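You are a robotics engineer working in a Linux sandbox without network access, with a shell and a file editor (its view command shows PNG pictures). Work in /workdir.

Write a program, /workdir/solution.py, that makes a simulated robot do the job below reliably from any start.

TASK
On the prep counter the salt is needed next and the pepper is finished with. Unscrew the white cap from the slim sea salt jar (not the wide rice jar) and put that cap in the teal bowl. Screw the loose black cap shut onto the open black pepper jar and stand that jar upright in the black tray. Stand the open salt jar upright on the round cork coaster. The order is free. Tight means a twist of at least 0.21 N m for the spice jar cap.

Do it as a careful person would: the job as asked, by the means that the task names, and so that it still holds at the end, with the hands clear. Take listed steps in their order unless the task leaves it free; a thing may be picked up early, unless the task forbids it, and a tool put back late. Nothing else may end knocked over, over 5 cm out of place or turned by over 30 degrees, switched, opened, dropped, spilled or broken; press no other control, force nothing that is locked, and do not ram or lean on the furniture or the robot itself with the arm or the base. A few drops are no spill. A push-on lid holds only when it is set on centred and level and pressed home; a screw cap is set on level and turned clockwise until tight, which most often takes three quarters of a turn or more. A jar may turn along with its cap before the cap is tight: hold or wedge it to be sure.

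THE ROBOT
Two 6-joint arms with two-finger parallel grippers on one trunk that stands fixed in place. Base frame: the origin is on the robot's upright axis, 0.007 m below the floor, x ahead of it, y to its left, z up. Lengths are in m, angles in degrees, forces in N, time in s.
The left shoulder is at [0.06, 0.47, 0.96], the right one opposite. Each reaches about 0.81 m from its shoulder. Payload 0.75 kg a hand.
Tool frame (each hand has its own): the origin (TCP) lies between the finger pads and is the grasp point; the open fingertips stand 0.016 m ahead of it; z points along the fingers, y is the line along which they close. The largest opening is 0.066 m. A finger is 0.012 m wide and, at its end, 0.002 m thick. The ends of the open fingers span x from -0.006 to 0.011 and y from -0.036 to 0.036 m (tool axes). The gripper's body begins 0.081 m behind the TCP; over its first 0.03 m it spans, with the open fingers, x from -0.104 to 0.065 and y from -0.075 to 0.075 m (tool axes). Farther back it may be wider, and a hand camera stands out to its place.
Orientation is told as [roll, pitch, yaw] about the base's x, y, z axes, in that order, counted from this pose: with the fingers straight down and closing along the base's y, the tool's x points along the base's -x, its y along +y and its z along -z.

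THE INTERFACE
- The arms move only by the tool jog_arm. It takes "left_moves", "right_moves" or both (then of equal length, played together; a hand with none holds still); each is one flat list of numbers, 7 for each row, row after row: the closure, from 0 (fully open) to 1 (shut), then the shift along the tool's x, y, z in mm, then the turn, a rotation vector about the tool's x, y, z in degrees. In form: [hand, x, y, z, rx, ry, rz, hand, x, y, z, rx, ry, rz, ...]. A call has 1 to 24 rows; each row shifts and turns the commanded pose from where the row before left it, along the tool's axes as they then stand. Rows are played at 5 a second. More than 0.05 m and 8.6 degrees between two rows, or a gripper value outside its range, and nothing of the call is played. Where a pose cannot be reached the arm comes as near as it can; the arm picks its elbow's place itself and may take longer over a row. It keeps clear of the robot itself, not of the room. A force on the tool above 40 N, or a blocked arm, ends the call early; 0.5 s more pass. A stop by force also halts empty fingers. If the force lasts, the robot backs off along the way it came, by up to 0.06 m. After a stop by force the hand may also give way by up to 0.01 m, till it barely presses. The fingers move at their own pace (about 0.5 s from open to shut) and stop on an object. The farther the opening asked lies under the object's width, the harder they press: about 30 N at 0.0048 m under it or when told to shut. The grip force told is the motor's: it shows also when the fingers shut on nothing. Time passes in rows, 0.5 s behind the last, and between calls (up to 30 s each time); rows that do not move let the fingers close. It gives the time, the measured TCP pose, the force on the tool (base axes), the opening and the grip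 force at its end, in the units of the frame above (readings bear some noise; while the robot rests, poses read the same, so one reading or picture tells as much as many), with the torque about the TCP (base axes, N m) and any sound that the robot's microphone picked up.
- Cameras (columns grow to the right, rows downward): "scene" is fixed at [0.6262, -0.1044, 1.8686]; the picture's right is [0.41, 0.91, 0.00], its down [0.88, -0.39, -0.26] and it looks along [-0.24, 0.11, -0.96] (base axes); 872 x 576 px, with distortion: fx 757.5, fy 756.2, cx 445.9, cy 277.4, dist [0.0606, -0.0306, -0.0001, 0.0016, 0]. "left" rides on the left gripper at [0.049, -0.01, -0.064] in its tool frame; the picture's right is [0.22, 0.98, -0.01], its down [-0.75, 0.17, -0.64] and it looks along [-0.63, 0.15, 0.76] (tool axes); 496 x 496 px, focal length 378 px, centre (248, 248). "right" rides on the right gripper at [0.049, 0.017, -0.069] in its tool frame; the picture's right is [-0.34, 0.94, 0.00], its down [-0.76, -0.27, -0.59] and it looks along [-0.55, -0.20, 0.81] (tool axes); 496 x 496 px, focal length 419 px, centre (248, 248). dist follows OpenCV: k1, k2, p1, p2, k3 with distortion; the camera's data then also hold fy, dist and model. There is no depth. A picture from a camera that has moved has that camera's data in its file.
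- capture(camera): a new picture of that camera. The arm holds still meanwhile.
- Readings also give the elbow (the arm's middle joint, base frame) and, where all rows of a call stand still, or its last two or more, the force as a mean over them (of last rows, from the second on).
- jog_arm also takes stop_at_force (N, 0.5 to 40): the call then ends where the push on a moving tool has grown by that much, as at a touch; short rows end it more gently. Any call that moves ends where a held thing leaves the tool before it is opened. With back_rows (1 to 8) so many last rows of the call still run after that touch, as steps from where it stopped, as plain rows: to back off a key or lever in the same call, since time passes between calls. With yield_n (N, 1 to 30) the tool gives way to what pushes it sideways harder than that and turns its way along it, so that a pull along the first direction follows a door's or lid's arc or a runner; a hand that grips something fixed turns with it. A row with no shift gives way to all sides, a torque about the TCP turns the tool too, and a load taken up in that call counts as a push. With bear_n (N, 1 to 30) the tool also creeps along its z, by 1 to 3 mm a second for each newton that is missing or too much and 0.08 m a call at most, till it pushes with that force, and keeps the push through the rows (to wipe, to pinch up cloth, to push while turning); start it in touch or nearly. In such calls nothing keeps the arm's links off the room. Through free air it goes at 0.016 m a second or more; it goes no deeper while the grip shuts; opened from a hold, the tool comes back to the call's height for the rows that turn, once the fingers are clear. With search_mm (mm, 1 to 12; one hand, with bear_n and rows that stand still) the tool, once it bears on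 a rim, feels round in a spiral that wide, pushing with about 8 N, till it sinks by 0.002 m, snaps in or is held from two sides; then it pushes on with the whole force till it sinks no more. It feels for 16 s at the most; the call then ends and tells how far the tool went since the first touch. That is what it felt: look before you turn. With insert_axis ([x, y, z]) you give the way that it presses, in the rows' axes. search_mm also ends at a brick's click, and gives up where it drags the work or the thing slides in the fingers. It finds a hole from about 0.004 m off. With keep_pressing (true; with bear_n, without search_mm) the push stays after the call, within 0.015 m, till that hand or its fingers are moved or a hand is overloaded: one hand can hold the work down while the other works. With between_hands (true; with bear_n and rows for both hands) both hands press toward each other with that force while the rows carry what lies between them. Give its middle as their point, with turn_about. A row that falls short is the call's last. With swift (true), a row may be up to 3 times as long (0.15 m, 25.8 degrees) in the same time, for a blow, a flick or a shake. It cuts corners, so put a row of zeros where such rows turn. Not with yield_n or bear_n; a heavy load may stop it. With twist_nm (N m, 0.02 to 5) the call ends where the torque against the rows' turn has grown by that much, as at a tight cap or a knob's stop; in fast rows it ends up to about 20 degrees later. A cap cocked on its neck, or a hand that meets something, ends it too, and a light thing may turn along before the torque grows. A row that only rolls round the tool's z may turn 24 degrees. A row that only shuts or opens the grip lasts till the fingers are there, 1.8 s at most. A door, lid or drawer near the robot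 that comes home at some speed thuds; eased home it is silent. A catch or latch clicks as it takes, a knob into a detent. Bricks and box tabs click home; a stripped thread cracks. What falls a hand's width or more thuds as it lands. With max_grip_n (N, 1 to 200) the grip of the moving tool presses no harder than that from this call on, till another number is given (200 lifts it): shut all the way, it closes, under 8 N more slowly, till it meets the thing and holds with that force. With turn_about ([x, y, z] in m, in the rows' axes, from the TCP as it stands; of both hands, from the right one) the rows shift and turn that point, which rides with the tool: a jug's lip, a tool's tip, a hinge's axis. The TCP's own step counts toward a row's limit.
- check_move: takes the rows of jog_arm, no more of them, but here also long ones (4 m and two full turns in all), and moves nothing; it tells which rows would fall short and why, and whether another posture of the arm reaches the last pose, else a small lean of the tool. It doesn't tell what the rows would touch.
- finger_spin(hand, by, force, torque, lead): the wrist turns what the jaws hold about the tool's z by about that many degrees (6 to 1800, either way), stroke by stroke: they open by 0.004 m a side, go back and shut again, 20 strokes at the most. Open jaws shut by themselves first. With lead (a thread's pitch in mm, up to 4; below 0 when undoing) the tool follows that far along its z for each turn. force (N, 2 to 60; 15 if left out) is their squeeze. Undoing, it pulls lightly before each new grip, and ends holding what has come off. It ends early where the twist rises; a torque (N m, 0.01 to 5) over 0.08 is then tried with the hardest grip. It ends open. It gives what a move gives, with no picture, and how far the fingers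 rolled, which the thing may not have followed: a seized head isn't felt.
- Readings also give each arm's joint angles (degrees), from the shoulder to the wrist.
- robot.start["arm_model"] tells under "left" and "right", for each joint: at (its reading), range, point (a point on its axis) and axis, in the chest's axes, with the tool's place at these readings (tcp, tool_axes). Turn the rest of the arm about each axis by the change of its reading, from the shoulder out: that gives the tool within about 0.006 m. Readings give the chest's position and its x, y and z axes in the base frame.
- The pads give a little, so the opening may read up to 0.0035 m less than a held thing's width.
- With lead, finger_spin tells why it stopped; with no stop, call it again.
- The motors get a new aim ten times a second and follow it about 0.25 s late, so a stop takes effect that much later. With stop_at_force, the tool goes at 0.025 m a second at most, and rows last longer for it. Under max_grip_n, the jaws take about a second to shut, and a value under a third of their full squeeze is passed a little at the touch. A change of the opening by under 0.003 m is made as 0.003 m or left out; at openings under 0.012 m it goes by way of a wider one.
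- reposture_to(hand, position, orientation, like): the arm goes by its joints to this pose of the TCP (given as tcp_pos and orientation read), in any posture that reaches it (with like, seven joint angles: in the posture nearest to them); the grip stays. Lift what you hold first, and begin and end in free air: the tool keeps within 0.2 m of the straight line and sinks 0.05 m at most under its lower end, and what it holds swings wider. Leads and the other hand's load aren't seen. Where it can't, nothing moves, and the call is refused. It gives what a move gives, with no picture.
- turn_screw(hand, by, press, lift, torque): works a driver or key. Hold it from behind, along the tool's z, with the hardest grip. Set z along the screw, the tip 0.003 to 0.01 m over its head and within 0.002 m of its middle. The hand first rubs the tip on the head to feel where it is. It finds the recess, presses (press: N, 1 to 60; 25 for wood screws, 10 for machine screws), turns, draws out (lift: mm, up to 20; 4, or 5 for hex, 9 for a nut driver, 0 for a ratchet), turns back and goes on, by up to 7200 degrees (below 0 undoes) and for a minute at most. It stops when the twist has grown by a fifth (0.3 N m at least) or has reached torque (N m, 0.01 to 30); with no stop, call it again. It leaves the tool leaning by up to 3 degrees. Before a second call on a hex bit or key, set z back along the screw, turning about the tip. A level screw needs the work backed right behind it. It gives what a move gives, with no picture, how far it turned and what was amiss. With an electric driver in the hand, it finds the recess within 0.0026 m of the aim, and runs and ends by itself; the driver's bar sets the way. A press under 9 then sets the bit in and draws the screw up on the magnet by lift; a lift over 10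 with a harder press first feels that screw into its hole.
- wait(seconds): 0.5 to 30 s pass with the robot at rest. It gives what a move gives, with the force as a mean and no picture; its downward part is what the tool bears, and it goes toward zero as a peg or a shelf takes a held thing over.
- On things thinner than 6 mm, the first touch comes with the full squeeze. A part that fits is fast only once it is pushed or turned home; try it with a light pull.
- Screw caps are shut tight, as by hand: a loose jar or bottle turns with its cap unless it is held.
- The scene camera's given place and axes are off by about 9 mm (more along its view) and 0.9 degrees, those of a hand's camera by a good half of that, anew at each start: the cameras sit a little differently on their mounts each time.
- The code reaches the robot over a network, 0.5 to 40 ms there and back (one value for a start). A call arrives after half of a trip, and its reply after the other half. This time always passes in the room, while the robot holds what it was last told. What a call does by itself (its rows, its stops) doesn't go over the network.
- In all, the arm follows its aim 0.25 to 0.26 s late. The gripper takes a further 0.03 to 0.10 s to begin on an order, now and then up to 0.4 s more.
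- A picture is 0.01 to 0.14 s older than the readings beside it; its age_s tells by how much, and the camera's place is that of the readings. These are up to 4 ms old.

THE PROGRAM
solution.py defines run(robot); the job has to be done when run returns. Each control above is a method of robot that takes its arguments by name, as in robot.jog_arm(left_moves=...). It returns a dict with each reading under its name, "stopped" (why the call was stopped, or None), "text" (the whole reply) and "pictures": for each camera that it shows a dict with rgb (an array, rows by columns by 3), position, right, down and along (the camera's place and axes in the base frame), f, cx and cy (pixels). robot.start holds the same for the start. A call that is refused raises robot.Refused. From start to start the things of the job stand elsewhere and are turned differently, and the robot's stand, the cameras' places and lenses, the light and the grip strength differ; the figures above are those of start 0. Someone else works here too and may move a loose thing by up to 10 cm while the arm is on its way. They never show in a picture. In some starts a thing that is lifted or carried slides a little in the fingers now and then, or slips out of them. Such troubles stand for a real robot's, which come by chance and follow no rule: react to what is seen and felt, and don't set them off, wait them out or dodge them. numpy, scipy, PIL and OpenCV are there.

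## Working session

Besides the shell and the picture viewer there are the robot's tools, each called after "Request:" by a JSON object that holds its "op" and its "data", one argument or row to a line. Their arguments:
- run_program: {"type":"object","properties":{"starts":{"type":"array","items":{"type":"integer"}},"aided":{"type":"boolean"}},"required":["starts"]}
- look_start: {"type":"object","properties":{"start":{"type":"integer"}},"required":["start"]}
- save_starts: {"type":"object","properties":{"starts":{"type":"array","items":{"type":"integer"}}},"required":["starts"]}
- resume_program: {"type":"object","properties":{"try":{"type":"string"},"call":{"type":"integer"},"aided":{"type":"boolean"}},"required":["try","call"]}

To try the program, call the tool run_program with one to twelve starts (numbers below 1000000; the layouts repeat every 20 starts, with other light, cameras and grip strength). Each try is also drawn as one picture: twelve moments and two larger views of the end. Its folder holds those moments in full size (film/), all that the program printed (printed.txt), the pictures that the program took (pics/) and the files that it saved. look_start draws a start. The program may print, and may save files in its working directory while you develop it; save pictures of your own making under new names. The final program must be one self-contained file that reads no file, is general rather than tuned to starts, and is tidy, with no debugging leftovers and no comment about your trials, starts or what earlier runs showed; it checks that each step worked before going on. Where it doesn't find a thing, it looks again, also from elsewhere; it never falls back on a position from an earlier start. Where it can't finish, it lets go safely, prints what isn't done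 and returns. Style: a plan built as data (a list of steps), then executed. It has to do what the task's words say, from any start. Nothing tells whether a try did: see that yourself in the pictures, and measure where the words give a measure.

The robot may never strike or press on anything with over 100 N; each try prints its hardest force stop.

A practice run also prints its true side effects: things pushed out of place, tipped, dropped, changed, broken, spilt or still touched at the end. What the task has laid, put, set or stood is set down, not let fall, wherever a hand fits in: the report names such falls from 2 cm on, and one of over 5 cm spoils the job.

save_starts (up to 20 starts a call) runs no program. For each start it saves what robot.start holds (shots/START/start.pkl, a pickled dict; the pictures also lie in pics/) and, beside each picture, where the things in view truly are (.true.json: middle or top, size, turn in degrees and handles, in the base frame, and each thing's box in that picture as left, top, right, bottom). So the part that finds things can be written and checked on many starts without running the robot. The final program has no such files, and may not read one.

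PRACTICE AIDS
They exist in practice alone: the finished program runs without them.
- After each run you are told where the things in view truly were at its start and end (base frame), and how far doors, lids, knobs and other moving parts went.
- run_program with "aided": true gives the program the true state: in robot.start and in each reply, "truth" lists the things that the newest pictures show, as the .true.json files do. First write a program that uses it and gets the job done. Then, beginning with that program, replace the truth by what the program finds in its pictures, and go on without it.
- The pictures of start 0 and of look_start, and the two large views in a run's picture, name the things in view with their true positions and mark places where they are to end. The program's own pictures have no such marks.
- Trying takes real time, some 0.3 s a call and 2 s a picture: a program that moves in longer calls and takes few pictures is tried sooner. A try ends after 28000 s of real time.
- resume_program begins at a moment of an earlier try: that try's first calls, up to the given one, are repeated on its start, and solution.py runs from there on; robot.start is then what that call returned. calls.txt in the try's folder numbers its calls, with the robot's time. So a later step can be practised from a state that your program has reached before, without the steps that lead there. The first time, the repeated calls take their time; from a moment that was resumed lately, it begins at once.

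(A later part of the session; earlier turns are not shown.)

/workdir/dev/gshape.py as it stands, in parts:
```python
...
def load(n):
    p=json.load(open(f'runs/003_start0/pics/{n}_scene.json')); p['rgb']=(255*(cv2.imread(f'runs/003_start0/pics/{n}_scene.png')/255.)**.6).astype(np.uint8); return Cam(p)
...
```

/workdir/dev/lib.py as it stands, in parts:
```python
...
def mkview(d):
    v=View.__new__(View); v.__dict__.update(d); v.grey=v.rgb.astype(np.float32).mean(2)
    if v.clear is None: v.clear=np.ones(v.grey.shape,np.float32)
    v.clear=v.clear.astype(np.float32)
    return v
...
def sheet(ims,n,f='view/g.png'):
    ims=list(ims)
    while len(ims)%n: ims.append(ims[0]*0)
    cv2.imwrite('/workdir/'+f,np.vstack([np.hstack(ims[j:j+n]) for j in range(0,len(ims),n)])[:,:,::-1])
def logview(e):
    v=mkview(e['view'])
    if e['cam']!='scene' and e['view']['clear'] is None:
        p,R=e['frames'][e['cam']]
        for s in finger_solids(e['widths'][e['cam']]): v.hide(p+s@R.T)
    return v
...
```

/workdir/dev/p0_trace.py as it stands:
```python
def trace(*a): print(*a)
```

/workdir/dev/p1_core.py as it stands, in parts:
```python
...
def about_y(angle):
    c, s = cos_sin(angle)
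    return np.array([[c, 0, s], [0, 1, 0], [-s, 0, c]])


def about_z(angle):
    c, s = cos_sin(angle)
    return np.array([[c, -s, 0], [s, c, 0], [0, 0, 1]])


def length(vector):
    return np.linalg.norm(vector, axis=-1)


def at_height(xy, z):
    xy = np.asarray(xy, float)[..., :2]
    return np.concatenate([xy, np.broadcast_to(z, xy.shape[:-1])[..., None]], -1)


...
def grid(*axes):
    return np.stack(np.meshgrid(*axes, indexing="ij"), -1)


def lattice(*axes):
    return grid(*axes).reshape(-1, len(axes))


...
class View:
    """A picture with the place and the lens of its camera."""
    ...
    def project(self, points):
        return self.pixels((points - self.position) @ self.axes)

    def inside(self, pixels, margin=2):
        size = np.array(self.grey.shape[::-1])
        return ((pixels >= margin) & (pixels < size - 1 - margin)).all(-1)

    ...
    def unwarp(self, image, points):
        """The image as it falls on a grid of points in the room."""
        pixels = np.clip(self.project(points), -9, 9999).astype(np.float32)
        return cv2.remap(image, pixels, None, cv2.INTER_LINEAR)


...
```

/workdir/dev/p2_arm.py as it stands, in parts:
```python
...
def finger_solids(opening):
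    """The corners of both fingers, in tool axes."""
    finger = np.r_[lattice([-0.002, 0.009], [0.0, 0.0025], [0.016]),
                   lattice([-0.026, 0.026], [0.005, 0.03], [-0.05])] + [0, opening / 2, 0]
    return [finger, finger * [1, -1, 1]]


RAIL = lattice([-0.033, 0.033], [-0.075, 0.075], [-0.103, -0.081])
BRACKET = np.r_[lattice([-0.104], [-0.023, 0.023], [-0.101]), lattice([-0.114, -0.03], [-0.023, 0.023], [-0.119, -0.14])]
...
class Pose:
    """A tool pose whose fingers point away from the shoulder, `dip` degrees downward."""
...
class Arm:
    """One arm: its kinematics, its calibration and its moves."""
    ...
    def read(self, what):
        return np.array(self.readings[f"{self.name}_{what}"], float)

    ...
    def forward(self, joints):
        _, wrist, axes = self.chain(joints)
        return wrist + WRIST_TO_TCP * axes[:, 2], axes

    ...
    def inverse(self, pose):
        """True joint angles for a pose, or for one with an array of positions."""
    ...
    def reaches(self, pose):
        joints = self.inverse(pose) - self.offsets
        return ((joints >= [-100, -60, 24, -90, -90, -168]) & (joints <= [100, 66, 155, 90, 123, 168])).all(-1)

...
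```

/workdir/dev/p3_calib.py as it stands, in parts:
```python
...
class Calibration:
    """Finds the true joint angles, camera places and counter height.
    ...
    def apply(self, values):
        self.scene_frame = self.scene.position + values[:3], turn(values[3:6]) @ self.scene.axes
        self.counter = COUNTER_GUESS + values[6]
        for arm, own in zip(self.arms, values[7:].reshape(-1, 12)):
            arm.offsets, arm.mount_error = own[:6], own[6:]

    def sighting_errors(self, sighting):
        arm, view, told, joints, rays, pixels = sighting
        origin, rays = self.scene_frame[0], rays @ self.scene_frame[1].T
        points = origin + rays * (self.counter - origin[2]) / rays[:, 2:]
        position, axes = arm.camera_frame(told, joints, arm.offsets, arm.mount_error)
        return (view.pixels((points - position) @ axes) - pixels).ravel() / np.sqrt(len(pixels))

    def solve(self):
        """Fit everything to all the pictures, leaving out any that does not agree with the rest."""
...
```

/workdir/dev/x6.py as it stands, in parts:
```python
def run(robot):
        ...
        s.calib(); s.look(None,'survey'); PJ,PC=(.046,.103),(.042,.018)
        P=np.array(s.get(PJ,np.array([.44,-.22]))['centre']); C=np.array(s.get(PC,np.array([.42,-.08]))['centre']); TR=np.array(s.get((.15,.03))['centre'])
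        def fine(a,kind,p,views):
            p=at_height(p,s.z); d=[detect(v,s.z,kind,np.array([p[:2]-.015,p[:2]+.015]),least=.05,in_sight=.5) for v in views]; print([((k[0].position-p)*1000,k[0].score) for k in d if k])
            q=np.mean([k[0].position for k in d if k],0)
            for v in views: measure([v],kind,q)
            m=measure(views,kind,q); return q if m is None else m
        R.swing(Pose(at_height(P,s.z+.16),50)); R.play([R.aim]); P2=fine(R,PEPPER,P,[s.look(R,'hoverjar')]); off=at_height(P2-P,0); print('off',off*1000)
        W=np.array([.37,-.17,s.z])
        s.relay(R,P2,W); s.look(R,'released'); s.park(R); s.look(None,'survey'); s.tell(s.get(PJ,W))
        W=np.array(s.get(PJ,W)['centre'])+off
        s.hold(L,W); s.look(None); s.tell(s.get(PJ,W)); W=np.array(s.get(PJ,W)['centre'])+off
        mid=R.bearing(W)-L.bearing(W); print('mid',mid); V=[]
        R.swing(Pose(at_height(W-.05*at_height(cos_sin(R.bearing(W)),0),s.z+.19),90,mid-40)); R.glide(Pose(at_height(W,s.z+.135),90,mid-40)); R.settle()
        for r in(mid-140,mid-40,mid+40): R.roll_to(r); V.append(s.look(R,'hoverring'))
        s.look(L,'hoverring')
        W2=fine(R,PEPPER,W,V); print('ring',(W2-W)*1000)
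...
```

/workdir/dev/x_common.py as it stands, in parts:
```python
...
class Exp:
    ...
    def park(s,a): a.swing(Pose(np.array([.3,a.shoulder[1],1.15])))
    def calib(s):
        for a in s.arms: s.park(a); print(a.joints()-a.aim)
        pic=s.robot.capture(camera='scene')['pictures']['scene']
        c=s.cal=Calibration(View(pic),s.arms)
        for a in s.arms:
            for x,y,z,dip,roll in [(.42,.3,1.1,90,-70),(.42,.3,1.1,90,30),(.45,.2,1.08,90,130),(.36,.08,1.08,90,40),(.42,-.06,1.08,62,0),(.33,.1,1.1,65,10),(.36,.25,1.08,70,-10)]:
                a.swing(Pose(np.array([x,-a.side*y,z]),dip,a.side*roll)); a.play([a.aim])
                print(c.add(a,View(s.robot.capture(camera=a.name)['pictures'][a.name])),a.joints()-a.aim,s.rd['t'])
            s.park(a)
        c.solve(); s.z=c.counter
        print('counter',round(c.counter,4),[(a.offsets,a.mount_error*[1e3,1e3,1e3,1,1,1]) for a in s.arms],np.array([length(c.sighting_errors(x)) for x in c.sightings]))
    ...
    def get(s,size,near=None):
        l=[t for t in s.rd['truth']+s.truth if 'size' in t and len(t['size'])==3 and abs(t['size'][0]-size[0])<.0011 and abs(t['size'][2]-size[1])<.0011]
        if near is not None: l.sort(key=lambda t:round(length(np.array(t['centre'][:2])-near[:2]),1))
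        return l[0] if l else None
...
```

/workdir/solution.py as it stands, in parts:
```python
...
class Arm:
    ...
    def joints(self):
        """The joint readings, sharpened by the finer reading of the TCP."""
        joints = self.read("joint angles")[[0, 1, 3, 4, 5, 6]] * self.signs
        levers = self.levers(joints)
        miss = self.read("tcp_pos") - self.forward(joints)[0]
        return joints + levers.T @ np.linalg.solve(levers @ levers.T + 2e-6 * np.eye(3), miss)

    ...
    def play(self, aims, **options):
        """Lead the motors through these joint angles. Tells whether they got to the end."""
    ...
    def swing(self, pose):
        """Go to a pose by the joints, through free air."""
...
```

Request:
{"op": "run_program", "data": {
  "starts": [11],
  "aided": true
}}

```text
start 11: the program crashed; ended at 49 s after 48 calls; force stops 0; side effects: none; picture: runs/007_start11/film.png
truly, at the start (base frame, m): spice jar middle [0.522, 0.098, 0.944], turned 87.0 degrees; spice jar cap middle [0.522, 0.098, 0.986], turned 87.0 degrees; bowl middle [0.702, 0.124, 0.924], turned -111.0 degrees; spice jar middle [0.443, -0.223, 0.949], turned 151.0 degrees; takeout tray middle [0.382, 0.187, 0.913], turned 102.0 degrees; coaster middle [0.536, -0.111, 0.901], turned 29.0 degrees; spice jar cap middle [0.418, -0.079, 0.907], turned -120.0 degrees; orange half middle [0.604, 0.626, 0.927], turned -37.0 degrees; spice jar cap middle [0.652, 0.021, 0.995], turned -94.0 degrees; rice jar lid middle [0.675, -0.071, 1.003], turned -94.0 degrees; orange half middle [0.657, 0.687, 0.927], turned -37.0 degrees
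truly, at the end (base frame, m): spice jar middle [0.522, 0.098, 0.944], turned 87.0 degrees; spice jar cap middle [0.522, 0.098, 0.986], turned 87.0 degrees; bowl middle [0.702, 0.124, 0.924], turned -111.0 degrees; spice jar middle [0.443, -0.223, 0.949], turned 151.0 degrees; takeout tray middle [0.382, 0.187, 0.913], turned 102.0 degrees; coaster middle [0.536, -0.111, 0.901], turned 29.0 degrees; kitchen timer minute button middle [0.586, -0.544, 0.919], slid to -0.0 (shut 0.0, open 0.003); kitchen timer second button middle [0.584, -0.571, 0.919], slid to -0.0 (shut 0.0, open 0.003); kitchen timer start button middle [0.582, -0.598, 0.919], slid to -0.0 (shut 0.0, open 0.003); kitchen timer middle [0.599, -0.572, 0.907], turned -94.0 degrees; orange half middle [0.604, 0.626, 0.927], turned -37.0 degrees; banana piece middle [0.632, -0.348, 0.911], turned -55.0 degrees; banana piece middle [0.62, -0.302, 0.911], turned -75.0 degrees; berry tray middle [0.648, -0.319, 0.91], turned -75.0 degrees; lime half middle [0.678, 0.564, 0.923], turned -37.0 degrees
truly, parts that move: kitchen timer minute button slides from 0 (shut) to 3 (open) mm: -0 at the start, -0 to -0 on the way, -0 at the end; kitchen timer second button slides from 0 (shut) to 3 (open) mm: -0 at the start, -0 to -0 on the way, -0 at the end; kitchen timer start button slides from 0 (shut) to 3 (open) mm: -0 at the start, -0 to -0 on the way, -0 at the end
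                                                                                                                                                                                                                                                                                                                                                                                                                                                                                                                                                                                                                                                                                                                                                                                                                                                                                                                                                                                                                                                                                                                                                                                                                                                                                                                                                                                                                                                                                                                                                                                                                                                                                                                                                                                                                                                                                                                                                                        
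Traceback (most recent call last):
  File "solution.py", line 793, in run
    P=np.array(s.get(PJ,np.array([.44,-.22]))['centre']); C=np.array(s.get(PC,np.array([.42,-.08]))['centre']); TR=np.array(s.get((.15,.03))['centre'])
                                                                     ~~~~~~~~~~~~~~~~~~~~~~~~~~~~~~^^^^^^^^^^
TypeError: 'NoneType' object is not subscriptable
```

```bash
cd /workdir && python3 -c "
import pickle
L=pickle.load(open('runs/007_start11/log.pkl','rb'))
for t in L[0]['truth'][:9]: print({k:v for k,v in t.items() if k!='box'})
import json
print(json.load(open('shots/11/pics/000_scene.true.json'))['things'][6])"
```

```text
{'name': 'spice jar', 'centre': [0.522, 0.098, 0.944], 'size': [0.042, 0.042, 0.093], 'yaw': 87.0, 'tilt': 0, 'foot_top_z': [0.898, 0.991]}
{'name': 'spice jar cap', 'centre': [0.522, 0.098, 0.986], 'size': [0.039, 0.039, 0.016], 'yaw': 87.0, 'tilt': 0, 'foot_top_z': [0.978, 0.994]}
{'name': 'bowl', 'centre': [0.702, 0.124, 0.924], 'size': [0.123, 0.12, 0.053], 'yaw': -111.0, 'tilt': 0, 'foot_top_z': [0.898, 0.951]}
{'name': 'spice jar', 'centre': [0.443, -0.223, 0.949], 'size': [0.046, 0.046, 0.103], 'yaw': 151.0, 'tilt': 0, 'foot_top_z': [0.898, 1.001]}
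{'name': 'takeout tray', 'centre': [0.382, 0.187, 0.913], 'size': [0.15, 0.11, 0.03], 'yaw': 102.0, 'tilt': 0, 'foot_top_z': [0.898, 0.928]}
{'name': 'coaster', 'centre': [0.536, -0.111, 0.901], 'size': [0.096, 0.096, 0.007], 'yaw': 29.0, 'tilt': 0, 'foot_top_z': [0.898, 0.904]}
{'name': 'kitchen timer minute button', 'centre': [0.586, -0.544, 0.919], 'handles': [[0.586, -0.544, 0.921]], 'moves': 'slides', 'axis': [0.0, 0.0, -1.0], 'now': -0.0, 'shut_open': [0.0, 0.003]}
{'name': 'kitchen timer second button', 'centre': [0.584, -0.571, 0.919], 'handles': [[0.584, -0.571, 0.921]], 'moves': 'slides', 'axis': [0.0, 0.0, -1.0], 'now': -0.0, 'shut_open': [0.0, 0.003]}
{'name': 'kitchen timer start button', 'centre': [0.582, -0.598, 0.919], 'handles': [[0.582, -0.598, 0.921]], 'moves': 'slides', 'axis': [0.0, 0.0, -1.0], 'now': -0.0, 'shut_open': [0.0, 0.003]}
{'name': 'spice jar cap', 'centre': [0.418, -0.079, 0.907], 'size': [0.042, 0.042, 0.018], 'yaw': -120.0, 'tilt': 0, 'foot_top_z': [0.898, 0.916], 'box': [403, 273, 426, 296]}
```

```bash
cd /workdir && python3 - <<'E'
exec(open('dev/lib.py').read())
L=pickle.load(open('runs/007_start11/log.pkl','rb'))
print([(t['name'],t['centre']) for t in L[0]['truth'][9:]])
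v=logview(L[0]); im=v.rgb.copy(); im[v.clear<.5,2]=160; sheet([im],1)
E
```

```text
[('kitchen timer', [0.599, -0.572, 0.907]), ('orange half', [0.604, 0.626, 0.927]), ('banana piece', [0.632, -0.348, 0.911]), ('banana piece', [0.62, -0.302, 0.911]), ('berry tray', [0.648, -0.319, 0.91]), ('lime half', [0.678, 0.564, 0.923])]
```

View /workdir/view/g.png

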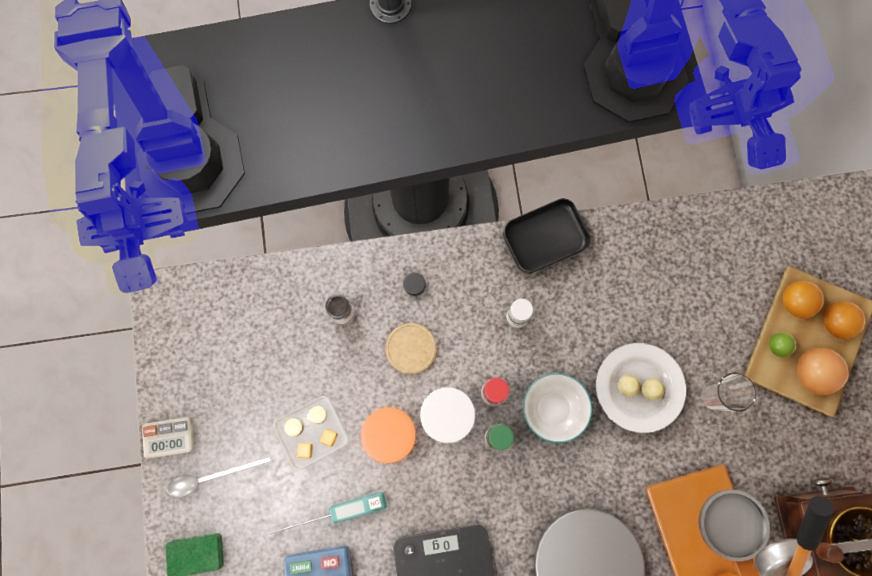

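```bash
cd /workdir && python3 - <<'E'
s=open('dev/x6.py').read()
s=s.replace("C=np.array(s.get(PC,np.array([.42,-.08]))['centre'])","C=np.array([.418,-.079,.907])").replace("W=np.array([.37,-.17,s.z])","W=np.array([.38,-.17,s.z])")
open('dev/x6.py','w').write(s)
E
cat dev/p[0-4]_*.py dev/x_common.py dev/x6.py > solution.py
```

```text
(no output)
```

Request:
{"op": "run_program", "data": {
  "starts": [11],
  "aided": true
}}

```text
start 11: the program crashed; ended at 126 s after 125 calls; force stops 1, the hardest at 40 N; side effects: pepper jar is still touched; picture: runs/008_start11/film.png
truly, at the start (base frame, m): spice jar middle [0.522, 0.098, 0.944], turned 87.0 degrees; spice jar cap middle [0.522, 0.098, 0.986], turned 87.0 degrees; bowl middle [0.702, 0.124, 0.924], turned -111.0 degrees; spice jar middle [0.443, -0.223, 0.949], turned 151.0 degrees; takeout tray middle [0.382, 0.187, 0.913], turned 102.0 degrees; coaster middle [0.536, -0.111, 0.901], turned 29.0 degrees; spice jar cap middle [0.418, -0.079, 0.907], turned -120.0 degrees; orange half middle [0.604, 0.626, 0.927], turned -37.0 degrees; spice jar cap middle [0.652, 0.021, 0.995], turned -94.0 degrees; rice jar lid middle [0.675, -0.071, 1.003], turned -94.0 degrees; orange half middle [0.657, 0.687, 0.927], turned -37.0 degrees
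truly, at the end (base frame, m): spice jar middle [0.522, 0.098, 0.944], turned 87.0 degrees; spice jar cap middle [0.522, 0.098, 0.986], turned 87.0 degrees; bowl middle [0.702, 0.124, 0.924], turned -111.0 degrees; spice jar middle [0.379, -0.178, 0.949], turned 161.0 degrees; takeout tray middle [0.382, 0.187, 0.913], turned 102.0 degrees; coaster middle [0.536, -0.111, 0.901], turned 29.0 degrees; spice jar cap middle [0.418, -0.079, 0.907], turned -120.0 degrees; banana piece middle [0.62, -0.302, 0.911], turned -75.0 degrees; lentil jar lid middle [0.686, -0.177, 1.003], turned -96.0 degrees; rice jar lid middle [0.675, -0.071, 1.003], turned -94.0 degrees; lentil jar middle [0.686, -0.177, 0.953], turned -96.0 degrees; rice jar middle [0.675, -0.071, 0.953], turned -94.0 degrees; mango piece middle [0.664, -0.29, 0.912], turned -35.0 degrees; berry tray middle [0.648, -0.319, 0.91], turned -75.0 degrees; banana piece middle [0.632, -0.348, 0.911], turned -55.0 degrees; spice jar cap middle [0.652, 0.021, 0.995], turned -94.0 degrees
truly, parts that move: kitchen timer minute button slides from 0 (shut) to 3 (open) mm: -0 at the start, -0 to -0 on the way, -0 at the end; kitchen timer second button slides from 0 (shut) to 3 (open) mm: -0 at the start, -0 to -0 on the way, -0 at the end; kitchen timer start button slides from 0 (shut) to 3 (open) mm: -0 at the start, -0 to -0 on the way, -0 at the end
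                                                                                                                                                                                                                                                                                                                                                                                                                                                                                                                                                                                                                                                                                                                                                                                                                                                                                                                                                                                                                                                                                                                               
Traceback (most recent call last):
  File "solution.py", line 803, in run
    s.hold(L,W); s.look(None); s.tell(s.get(PJ,W)); W=np.array(s.get(PJ,W)['centre'])+off
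    ~~~~~~^^^^^
  File "solution.py", line 788, in hold
    a.swing(g.raised(.13)); s.say(a,'swung'); print(a.joints()); a.glide(g.raised(.07)); a.settle(.001); s.look(None,'hoverhold'); a.creep(g,.025); s.say(a,'hold'); print(a.joints()); s.look(a,'hold'); a.set_opening(0); s.say(a,'held'); s.look(a,'held')
                                                                                                                                   ~~~~~~~^^^^^^^^
  File "solution.py", line 364, in creep
    self.glide(replace(pose, position=start + (pose.position - start) * index / count), pace=0.004)
    ~~~~~~~~~~^^^^^^^^^^^^^^^^^^^^^^^^^^^^^^^^^^^^^^^^^^^^^^^^^^^^^^^^^^^^^^^^^^^^^^^^^^^^^^^^^^^^^
  File "solution.py", line 337, in glide
    raise Setback(f"the {self.name} arm fell short: {self.stopped or 'out of reach'}")
<run_path>.Setback: the left arm fell short: stopped in row 5 (left hand): the force on the tool passed its limit at 40 N (the readings are from after the stop); the commanded pose is now the measured one
```

```bash
cd /workdir && tail -n +17 runs/008_start11/printed.txt | cut -c1-220 | head -32; cat > dev/show.py <<'E'
exec(open('dev/lib.py').read())
L=pickle.load(open(sys.argv[1]+'/log.pkl','rb')); idx=[int(a) for a in sys.argv[2:]] or range(len(L)); ims=[]
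for i in idx:
    e=L[i]; v=mkview(e['view']); im=v.rgb
    if e['cam']=='scene': im=np.ascontiguousarray(v.unwarp(v.rgb,at_height(grid(np.arange(.2,.8,.0015),np.arange(-.35,.25,.0015)),e['counter'])))
    im=cv2.resize(im,(372,372),interpolation=cv2.INTER_AREA); cv2.putText(im,f"{i} {e['cam']} {e['tag']}",(2,14),0,.5,(255,255,0)); ims.append(im)
sheet(ims,4)
E
python3 dev/show.py runs/008_start11
```

```text
counter 0.9121 [(array([ 1.81, -1.21, -1.11,  0.19, -0.54, -0.67]), array([-0.81,  4.09,  0.8 , -0.04, -0.17, -0.27])), (array([ 1.4 , -0.43, -1.9 , -2.63,  6.26, -3.83]), array([ 2.34,  1.42, -3.71,  0.09, -0.06,  0.08]
[(array([7.88, 7.14, 0.  ]), np.float64(0.09086964659858052))]
measure pepper jar [-2.31 -0.75  1.66  7.64] 18 72
measure pepper jar [-2.31 -0.75  1.66  7.64] 18 72
off [7.88 7.14 0.  ]
at right 70.1 err [-0.28  0.34  1.31] [-0.2 -0.2  0.1] F [1.4 1.5 2.9] T [ 0.15 -0.35  0.04] w 66.0 0.0 None
grip right 71.4 err [-0.76  0.43  0.9 ] [-0.3 -0.1  0.5] F [-3.8 -0.2  2.3] T [ 0.12 -0.41  0.02] w 44.699999999999996 33.1 None
lift right 72.8 err [-0.3  -0.87 -6.96] [-0.6  0.8 -0. ] F [ -0.7   0.8 -11.6] T [ 0.14 -0.33  0.02] w 44.699999999999996 33.0 None
over right 74.7 err [ 0.1   0.51 -3.  ] [-0.4  0.3  0.1] F [14.1 10.1 -0.7] T [-0.19  0.27 -0.03] w 44.699999999999996 33.1 None
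 right 89.2 err [-0.21  0.17 -0.71] [-0.2  0.  -0.1] F [-4.4 -4.2 -0.1] T [ 0.29 -0.29 -0.01] w 44.699999999999996 32.9 None
down right 90.1 err [0.78 0.62 1.36] [ 0.3 -0.3 -0. ] F [-1.9  0.   5.5] T [-0.3   0.24  0.02] w 44.699999999999996 33.6 None
down right 91.0 err [1.24 0.89 1.76] [ 0.4 -0.3 -0. ] F [1.2 1.  6.7] T [-0.31  0.29 -0.02] w 44.699999999999996 32.5 None
down right 92.0 err [1.18 0.72 2.54] [ 0.4 -0.4  0.1] F [0.7 2.4 6.8] T [-0.3   0.27  0.01] w 44.699999999999996 33.0 None
down right 92.9 err [1.01 0.73 3.03] [ 0.4 -0.5  0.1] F [0.3 2.2 8.2] T [-0.33  0.3  -0.02] w 44.699999999999996 32.7 None
down right 93.8 err [1.23 0.85 4.94] [ 0.7 -0.6 -0. ] F [1.  2.1 9.3] T [-0.35  0.32 -0.05] w 44.699999999999996 32.5 None
open right 95.2 err [1.97 0.22 3.32] [ 0.5 -0.5 -0.5] F [ 0.5 -0.4  5.6] T [ 0.02  0.05 -0.03] w 65.69999999999999 0.0 None
     [([0.378, -0.179, 0.949], 161.0, 0)]
hold h 0.05692791190736642 [ 0.05 -0.01 -0.06] [ 0.    0.   -0.    0.09 -0.06  0.08]
swung left 102.2 err [ -2.2   -0.19 -14.18] [1.7 0.8 0.2] F [-5.5 18.5  0.2] T [0.35 0.25 0.04] w 66.0 0.1 None
[-64.77  36.14  63.13   6.4    0.67   0.  ]
                                                                                                                                                                                                                            
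Traceback (most recent call last):
  File "solution.py", line 803, in run
    s.hold(L,W); s.look(None); s.tell(s.get(PJ,W)); W=np.array(s.get(PJ,W)['centre'])+off
    ~~~~~~^^^^^
  File "solution.py", line 788, in hold
    a.swing(g.raised(.13)); s.say(a,'swung'); print(a.joints()); a.glide(g.raised(.07)); a.settle(.001); s.look(None,'hoverhold'); a.creep(g,.025); s.say(a,'hold'); print(a.joints()); s.look(a,'hold'); a.set_opening(0); 
                                                                                                                                   ~~~~~~~^^^^^^^^
```

View /workdir/view/g.png

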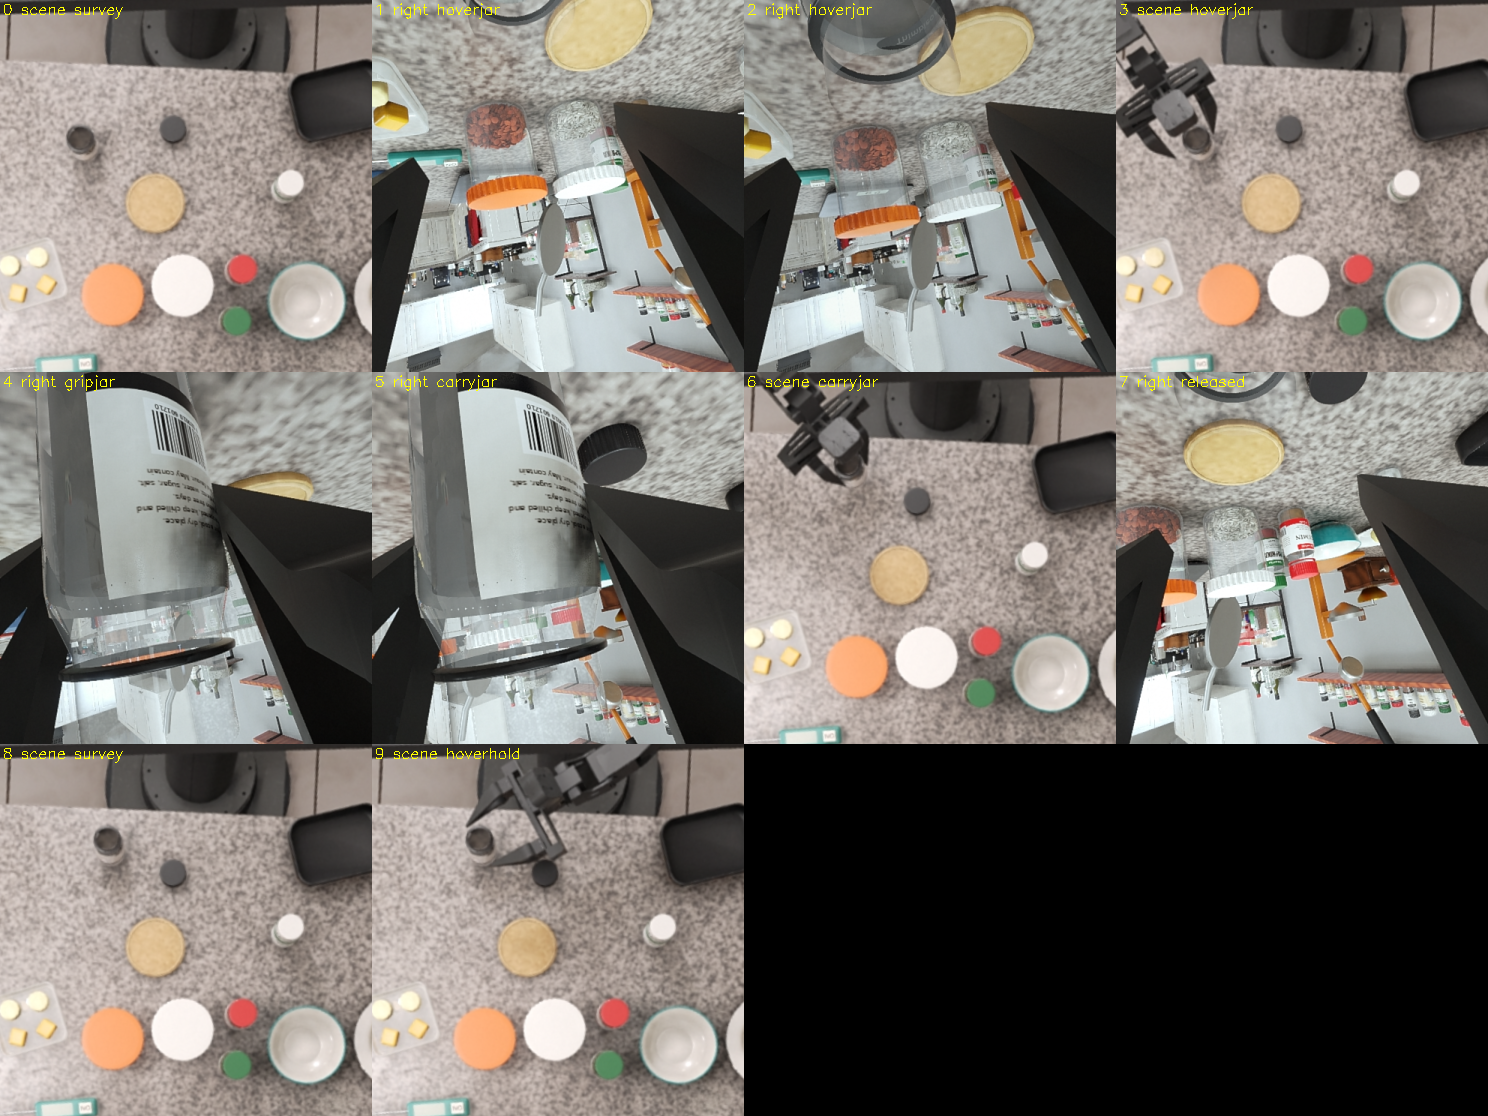

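View /workdir/runs/008_start11/film.png

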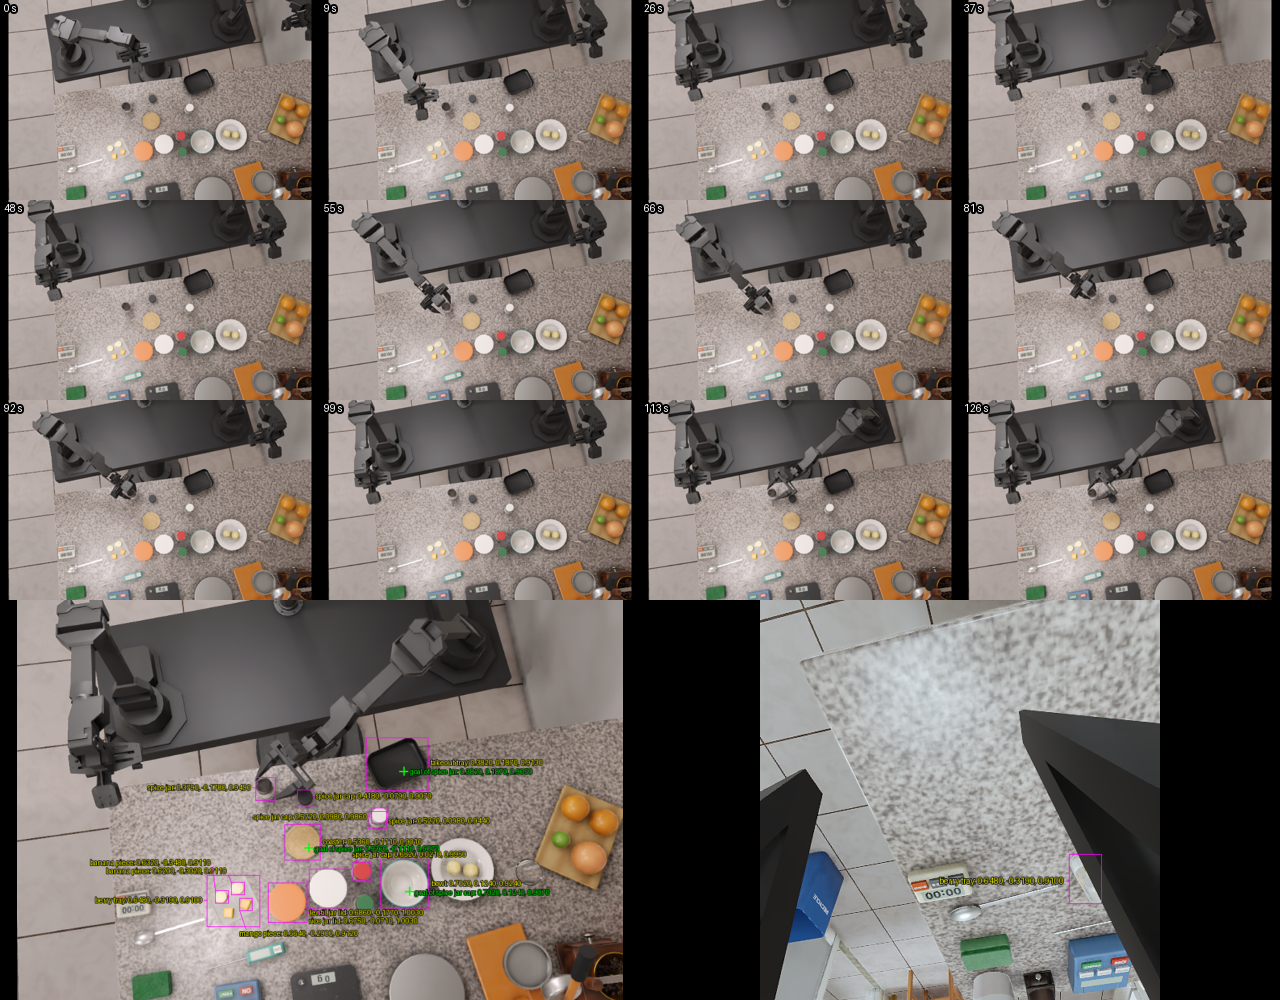

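```bash
cd /workdir
python3 - <<'E'
import pickle,json,glob
s=pickle.load(open('shots/0/start.pkl','rb')); print(s['arm_model']['left']['range'],s['arm_model']['right']['range'])
H={}
for f in glob.glob('shots/*/pics/*.true.json'):
    for t in json.load(open(f))['things']:
        if 'foot_top_z' in t: H.setdefault(t['name'],[]).append((t['foot_top_z'][1]-.9,t['centre'][0]))
print({k:(round(max(a for a,b in v),3),min(b for a,b in v)) for k,v in H.items() if max(a for a,b in v)>.07})
E
cat > dev/design.py <<'E'
exec(open('dev/lib.py').read())
class Fake:
    def __init__(s,start): s.start=start
rb=Fake(pickle.load(open('shots/0/start.pkl','rb'))); rd=dict(rb.start); arms=[Arm(rb,n,rd) for n in('right','left')]
scene=View(rb.start['pictures']['scene']); c=Calibration(scene,arms); spread=np.array(c.SCENE_SPREAD+c.ARM_SPREAD*2)
def jac(f,n,h=1e-2): return np.array([(f(e*h)-f(-e*h))/(2*h) for e in np.eye(n)]).T
def info(a,pose):
    c.apply(spread*0)
    if not a.reaches(pose): return None
    j=a.inverse(pose); p,R=a.forward(j); v=View(rb.start['pictures'][a.name]); v.position,v.axes=told=p+R@a.mount[0],R@a.mount[1]
    if j[2]<32 or abs(j[4])<12 or j[4]>114: return None
    P=at_height(lattice(np.arange(.34,.58,.02),np.arange(-.55,.55,.02)),.9); px=v.project(P); ok=v.inside(px,20)&(px[:,1]<330)&(length(P-v.position)<.5)
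    if ok.sum()<50: return None
    sg=(a,v,told,j,(P[ok]-scene.position)@scene.axes,px[ok])
    def f(x): c.apply(x*spread); return c.sighting_errors(sg)
    J=jac(f,31); k=7+12*arms.index(a); N=J[:,k:k+6]/spread[k:k+6]*.12
    Wi=(np.eye(len(N))-N@np.linalg.solve(N.T@N+.15**2*np.eye(6),N.T))/.15**2
    return J.T@Wi@J
def pred(x):
    c.apply(x*spread); out=[]
    for a,p,dip in [(0,(.38,.05,.955),12),(1,(.39,-.15,.955),12),(0,(.5,.1,.955),30),(0,(.5,-.25,.955),55),(1,(.66,.15,.93),45),(0,(.38,-.1,.92),90),(1,(.38,.05,1.),90),(1,(.42,.22,.96),45)]:
        a=arms[a]; p=np.array(p); ray=c.scene_frame[1]@scene.axes.T@(p-scene.position); q=c.scene_frame[0]+ray*(p[2]-.9+c.counter-c.scene_frame[0][2])/ray[2]
        out.append(a.forward(a.inverse(Pose(p,dip))+a.offsets)[0]-q)
    return np.r_[np.ravel(out),.3*c.counter]*1000
G=jac(pred,31)
def both(x,y,z,dip,roll):
    I=[info(a,Pose(np.array([x,-a.side*y,z]),dip,a.side*roll)) for a in arms]
    return None if any(i is None for i in I) else I[0]+I[1]
def report(H): print(np.sqrt(np.diag(G@np.linalg.inv(H)@G.T)).round(1))
old=[both(*p) for p in [(.42,.3,1.1,90,-70),(.42,.3,1.1,90,30),(.45,.2,1.08,90,130),(.36,.08,1.08,90,40),(.42,-.06,1.08,62,0),(.33,.1,1.1,65,10),(.36,.25,1.08,70,-10)]]
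report(np.eye(31)+sum(o for o in old if o is not None))
C={}
for x,y in [(.3,.45),(.36,.38),(.45,.4),(.42,.25),(.52,.25),(.36,.1),(.46,.1),(.36,-.02),(.46,-.02),(.36,-.13),(.42,-.13)]:
  for dip in(105,90,70,50,30,15):
    for roll in(-160,-110,-55,0,55,110,160):
      R=about_y(90+dip)@about_z(roll); low=min((np.r_[RAIL,BRACKET,*finger_solids(.066),[[.07,0,-.08]]]@R.T)[:,2])
      for z in(1.06-low,1.14-low):
        I=both(x,y,z,dip,roll)
        if I is not None: C[(x,y,round(float(z),2),dip,roll)]=I
print(len(C)); cost=lambda H:np.trace(G@np.linalg.solve(H,G.T)); S=[]
for n in range(16):
    S.append(min((k for k in C if k not in S),key=lambda k:cost(np.eye(31)+sum(C[q] for q in S)+C[k])))
    if n==8:
        for it in range(18):
            S.pop(0); H=np.eye(31)+sum(C[q] for q in S); S.append(min((k for k in C if k not in S),key=lambda k:cost(H+C[k])))
    if n in(8,15): print(S); report(np.eye(31)+sum(C[q] for q in S))
E
time python3 dev/design.py
```

```text
[[-175.0, 175.0], [-104.0, 70.0], [0.0, 0.0], [2.0, 178.0], [-175.0, 175.0], [-105.0, 126.0], [-175.0, 175.0]] [[-175.0, 175.0], [-104.0, 70.0], [0.0, 0.0], [2.0, 178.0], [-175.0, 175.0], [-105.0, 126.0], [-175.0, 175.0]]
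{'spice jar': (0.113, 0.336), 'spice jar cap': (0.116, 0.32), 'lentil jar lid': (0.123, 0.577), 'rice jar lid': (0.123, 0.591), 'lentil jar': (0.12, 0.577), 'rice jar': (0.12, 0.591), 'drinking glass': (0.107, 0.612)}
[1.5 1.6 2.1 1.6 1.6 2.3 1.3 1.4 2.3 1.3 0.9 1.8 1.2 1.5 2.2 0.9 0.8 2.  0.8 0.6 2.1 1.4 0.9 1.8 0.8]
314
[(0.36, -0.02, 1.1, 30, -55), (0.42, -0.13, 1.12, 15, -110), (0.45, 0.4, 1.08, 90, -160), (0.36, -0.02, 1.08, 70, 0), (0.3, 0.45, 1.1, 30, -160), (0.36, -0.13, 1.18, 30, 110), (0.36, 0.38, 1.08, 105, 0), (0.42, 0.25, 1.08, 90, 160), (0.36, 0.1, 1.1, 30, 110)]
[0.7 0.8 0.8 0.8 0.7 0.9 0.6 0.6 0.9 0.6 0.5 0.7 0.6 0.6 0.9 0.5 0.4 0.7 0.5 0.4 0.8 0.7 0.5 0.7 0.3]
[(0.36, -0.02, 1.1, 30, -55), (0.42, -0.13, 1.12, 15, -110), (0.45, 0.4, 1.08, 90, -160), (0.36, -0.02, 1.08, 70, 0), (0.3, 0.45, 1.1, 30, -160), (0.36, -0.13, 1.18, 30, 110), (0.36, 0.38, 1.08, 105, 0), (0.42, 0.25, 1.08, 90, 160), (0.36, 0.1, 1.1, 30, 110), (0.42, -0.13, 1.12, 15, 110), (0.45, 0.4, 1.08, 105, 0), (0.42, 0.25, 1.1, 30, 110), (0.36, -0.13, 1.18, 30, -160), (0.3, 0.45, 1.1, 30, -110), (0.45, 0.4, 1.08, 90, -110), (0.46, 0.1, 1.1, 30, -110)]
[0.6 0.6 0.6 0.6 0.5 0.7 0.5 0.4 0.7 0.5 0.4 0.5 0.4 0.5 0.7 0.4 0.3 0.5 0.4 0.3 0.6 0.5 0.4 0.5 0.2]
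real	0m10.571s
user	0m19.766s
sys	0m0.084s
```

```bash
cd /workdir && cat > dev/x7.py <<'E'
POSES=[(.36,.38,1.08,105,0),(.45,.4,1.08,100,-50),(.45,.4,1.08,90,-160),(.3,.45,1.12,30,-160),(.3,.45,1.12,30,-110),(.46,.1,1.12,30,-110),(.42,-.13,1.15,15,-110),(.36,-.13,1.18,30,-160),(.36,-.02,1.11,30,-55),(.36,-.02,1.08,70,0),(.42,-.06,1.08,55,0),(.4,-.14,1.09,40,20),(.42,-.13,1.15,15,110),(.36,-.13,1.18,30,110),(.36,.1,1.12,30,110),(.5,.1,1.12,45,160),(.42,.25,1.12,30,110),(.42,.25,1.08,90,160),(.36,.08,1.08,90,-100),(.38,.1,1.08,90,-20),(.3,.2,1.08,90,60)]
def run(robot):
    s=Exp(robot); log=[]
    try:
        for a in s.arms: s.park(a)
        r=robot.capture(camera='scene')
        for a in s.arms:
            for x,y,z,dip,roll in POSES:
                p=Pose(np.array([x,-a.side*y,z]),dip,a.side*roll)
                try: a.swing(p)
                except robot.Refused as e: print(p,e); continue
                a.play([a.aim]); log.append(dict(h=a.name,pose=(x,y,z,dip,roll),r={k:v for k,v in s.rd.items() if k.startswith(a.name)},pic=robot.capture(camera=a.name)['pictures'][a.name])); print(p,a.joints()-a.aim)
            s.park(a)
    finally:
        pickle.dump(dict(start=robot.start,scene=[r['pictures']['scene']],log=log),open('log.pkl','wb')); print(' '*3000)
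E
cat dev/p[0-4]_*.py dev/x_common.py dev/x7.py > solution.py
```

```text
(no output)
```

Request:
{"op": "run_program", "data": {
  "starts": [11,6,16],
  "aided": true
}}

```text
start 11: the program ran to its end; ended at 114 s after 131 calls; force stops 0; side effects: none; picture: runs/009_start11/film.png
truly, at the start (base frame, m): spice jar middle [0.522, 0.098, 0.944], turned 87.0 degrees; spice jar cap middle [0.522, 0.098, 0.986], turned 87.0 degrees; bowl middle [0.702, 0.124, 0.924], turned -111.0 degrees; spice jar middle [0.443, -0.223, 0.949], turned 151.0 degrees; takeout tray middle [0.382, 0.187, 0.913], turned 102.0 degrees; coaster middle [0.536, -0.111, 0.901], turned 29.0 degrees; spice jar cap middle [0.418, -0.079, 0.907], turned -120.0 degrees; orange half middle [0.604, 0.626, 0.927], turned -37.0 degrees; spice jar cap middle [0.652, 0.021, 0.995], turned -94.0 degrees; rice jar lid middle [0.675, -0.071, 1.003], turned -94.0 degrees; orange half middle [0.657, 0.687, 0.927], turned -37.0 degrees
truly, at the end (base frame, m): spice jar middle [0.522, 0.098, 0.944], turned 87.0 degrees; spice jar cap middle [0.522, 0.098, 0.986], turned 87.0 degrees; bowl middle [0.702, 0.124, 0.924], turned -111.0 degrees; spice jar middle [0.443, -0.223, 0.949], turned 151.0 degrees; takeout tray middle [0.382, 0.187, 0.913], turned 102.0 degrees; coaster middle [0.536, -0.111, 0.901], turned 29.0 degrees; kitchen timer minute button middle [0.586, -0.544, 0.919], slid to -0.0 (shut 0.0, open 0.003); kitchen timer second button middle [0.584, -0.571, 0.919], slid to -0.0 (shut 0.0, open 0.003); kitchen timer start button middle [0.582, -0.598, 0.919], slid to -0.0 (shut 0.0, open 0.003); kitchen timer middle [0.599, -0.572, 0.907], turned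 -94.0 degrees; orange half middle [0.604, 0.626, 0.927], turned -37.0 degrees; banana piece middle [0.632, -0.348, 0.911], turned -55.0 degrees; banana piece middle [0.62, -0.302, 0.911], turned -75.0 degrees; lime half middle [0.678, 0.564, 0.923], turned -37.0 degrees; berry tray middle [0.648, -0.319, 0.91], turned -75.0 degrees
truly, parts that move: kitchen timer minute button slides from 0 (shut) to 3 (open) mm: -0 at the start, -0 to -0 on the way, -0 at the end; kitchen timer second button slides from 0 (shut) to 3 (open) mm: -0 at the start, -0 to -0 on the way, -0 at the end; kitchen timer start button slides from 0 (shut) to 3 (open) mm: -0 at the start, -0 to -0 on the way, -0 at the end

start 6: the program ran to its end; ended at 111 s after 131 calls; force stops 0; side effects: none; picture: runs/009_start6/film.png
truly, at the start (base frame, m): spice jar middle [0.502, 0.08, 0.944], turned -97.0 degrees; spice jar cap middle [0.502, 0.08, 0.986], turned -97.0 degrees; bowl middle [0.659, 0.102, 0.925], turned -75.0 degrees; spice jar middle [0.538, -0.293, 0.949], turned 170.0 degrees; takeout tray middle [0.36, 0.121, 0.912], turned -2.0 degrees; coaster middle [0.548, -0.129, 0.901], turned 75.0 degrees; spice jar cap middle [0.378, -0.139, 0.906], turned -83.0 degrees; lentil jar lid middle [0.665, -0.206, 1.002], turned -88.0 degrees; spice jar cap middle [0.628, -0.012, 0.995], turned -88.0 degrees; lentil jar middle [0.665, -0.206, 0.953], turned -88.0 degrees; spice jar middle [0.628, -0.012, 0.949], turned -88.0 degrees; banana piece middle [0.644, -0.327, 0.91], turned -75.0 degrees; rice jar lid middle [0.725, -0.114, 1.002], turned -137.0 degrees
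truly, at the end (base frame, m): spice jar middle [0.502, 0.08, 0.944], turned -97.0 degrees; spice jar cap middle [0.502, 0.08, 0.986], turned -97.0 degrees; bowl middle [0.659, 0.102, 0.925], turned -75.0 degrees; spice jar middle [0.538, -0.293, 0.949], turned 170.0 degrees; takeout tray middle [0.36, 0.121, 0.912], turned -2.0 degrees; coaster middle [0.548, -0.129, 0.901], turned 75.0 degrees; lime half middle [0.582, 0.54, 0.922], turned -74.0 degrees; drinking glass middle [0.611, 0.402, 0.949], turned -116.0 degrees; kitchen timer minute button middle [0.625, -0.581, 0.918], slid to -0.0 (shut 0.0, open 0.003); chopping board middle [0.617, 0.58, 0.903], turned -74.0 degrees; spice jar cap middle [0.378, -0.139, 0.906], turned -83.0 degrees; kitchen timer second button middle [0.626, -0.608, 0.918], slid to -0.0 (shut 0.0, open 0.003); kitchen timer start button middle [0.627, -0.635, 0.918], slid to -0.0 (shut 0.0, open 0.003); grapefruit half middle [0.662, 0.549, 0.931], turned -74.0 degrees; kitchen timer middle [0.641, -0.607, 0.906], turned -88.0 degrees; banana piece middle [0.656, -0.373, 0.91], turned -55.0 degrees
truly, parts that move: kitchen timer minute button slides from 0 (shut) to 3 (open) mm: -0 at the start, -0 to -0 on the way, -0 at the end; kitchen timer second button slides from 0 (shut) to 3 (open) mm: -0 at the start, -0 to -0 on the way, -0 at the end; kitchen timer start button slides from 0 (shut) to 3 (open) mm: -0 at the start, -0 to -0 on the way, -0 at the end

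start 16: the program ran to its end; ended at 112 s after 131 calls; force stops 0; side effects: none; picture: runs/009_start16/film.png
truly, at the start (base frame, m): spice jar middle [0.525, -0.085, 0.946], turned -62.0 degrees; spice jar cap middle [0.525, -0.085, 0.988], turned -62.0 degrees; bowl middle [0.611, 0.087, 0.927], turned -88.0 degrees; spice jar middle [0.474, -0.303, 0.951], turned -12.0 degrees; takeout tray middle [0.384, 0.21, 0.915], turned 27.0 degrees; coaster middle [0.368, -0.079, 0.903], turned 92.0 degrees; spice jar cap middle [0.32, -0.165, 0.909], turned -126.0 degrees; lime half middle [0.58, 0.525, 0.925], turned -89.0 degrees; orange half middle [0.583, 0.609, 0.93], turned -89.0 degrees; drinking glass middle [0.64, 0.392, 0.948], turned -103.0 degrees; chopping board middle [0.625, 0.554, 0.906], turned -89.0 degrees; grapefruit half middle [0.661, 0.513, 0.934], turned -89.0 degrees; lentil jar lid middle [0.625, -0.221, 1.005], turned -89.0 degrees; rice jar lid middle [0.623, -0.116, 1.005], turned -89.0 degrees; spice jar cap middle [0.591, -0.027, 0.997], turned -89.0 degrees; orange half middle [0.664, 0.606, 0.93], turned -89.0 degrees
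truly, at the end (base frame, m): spice jar middle [0.525, -0.085, 0.946], turned -62.0 degrees; spice jar cap middle [0.525, -0.085, 0.988], turned -62.0 degrees; bowl middle [0.611, 0.087, 0.927], turned -88.0 degrees; spice jar middle [0.474, -0.303, 0.951], turned -12.0 degrees; takeout tray middle [0.384, 0.21, 0.915], turned 27.0 degrees; coaster middle [0.368, -0.079, 0.903], turned 92.0 degrees; lime half middle [0.58, 0.525, 0.925], turned -89.0 degrees; kitchen timer minute button middle [0.578, -0.595, 0.921], slid to -0.0 (shut 0.0, open 0.003); orange half middle [0.583, 0.609, 0.93], turned -89.0 degrees; spice jar cap middle [0.32, -0.165, 0.909], turned -126.0 degrees; kitchen timer second button middle [0.579, -0.622, 0.921], slid to -0.0 (shut 0.0, open 0.003); kitchen timer start button middle [0.58, -0.649, 0.921], slid to -0.0 (shut 0.0, open 0.003); drinking glass middle [0.64, 0.392, 0.948], turned -103.0 degrees; kitchen timer middle [0.595, -0.622, 0.909], turned -89.0 degrees; chopping board middle [0.625, 0.554, 0.906], turned -89.0 degrees; grapefruit half middle [0.661, 0.513, 0.934], turned -89.0 degrees
truly, parts that move: kitchen timer minute button slides from 0 (shut) to 3 (open) mm: -0 at the start, -0 to -0 on the way, -0 at the end; kitchen timer second button slides from 0 (shut) to 3 (open) mm: -0 at the start, -0 to -0 on the way, -0 at the end; kitchen timer start button slides from 0 (shut) to 3 (open) mm: -0 at the start, -0 to -0 on the way, -0 at the end
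```

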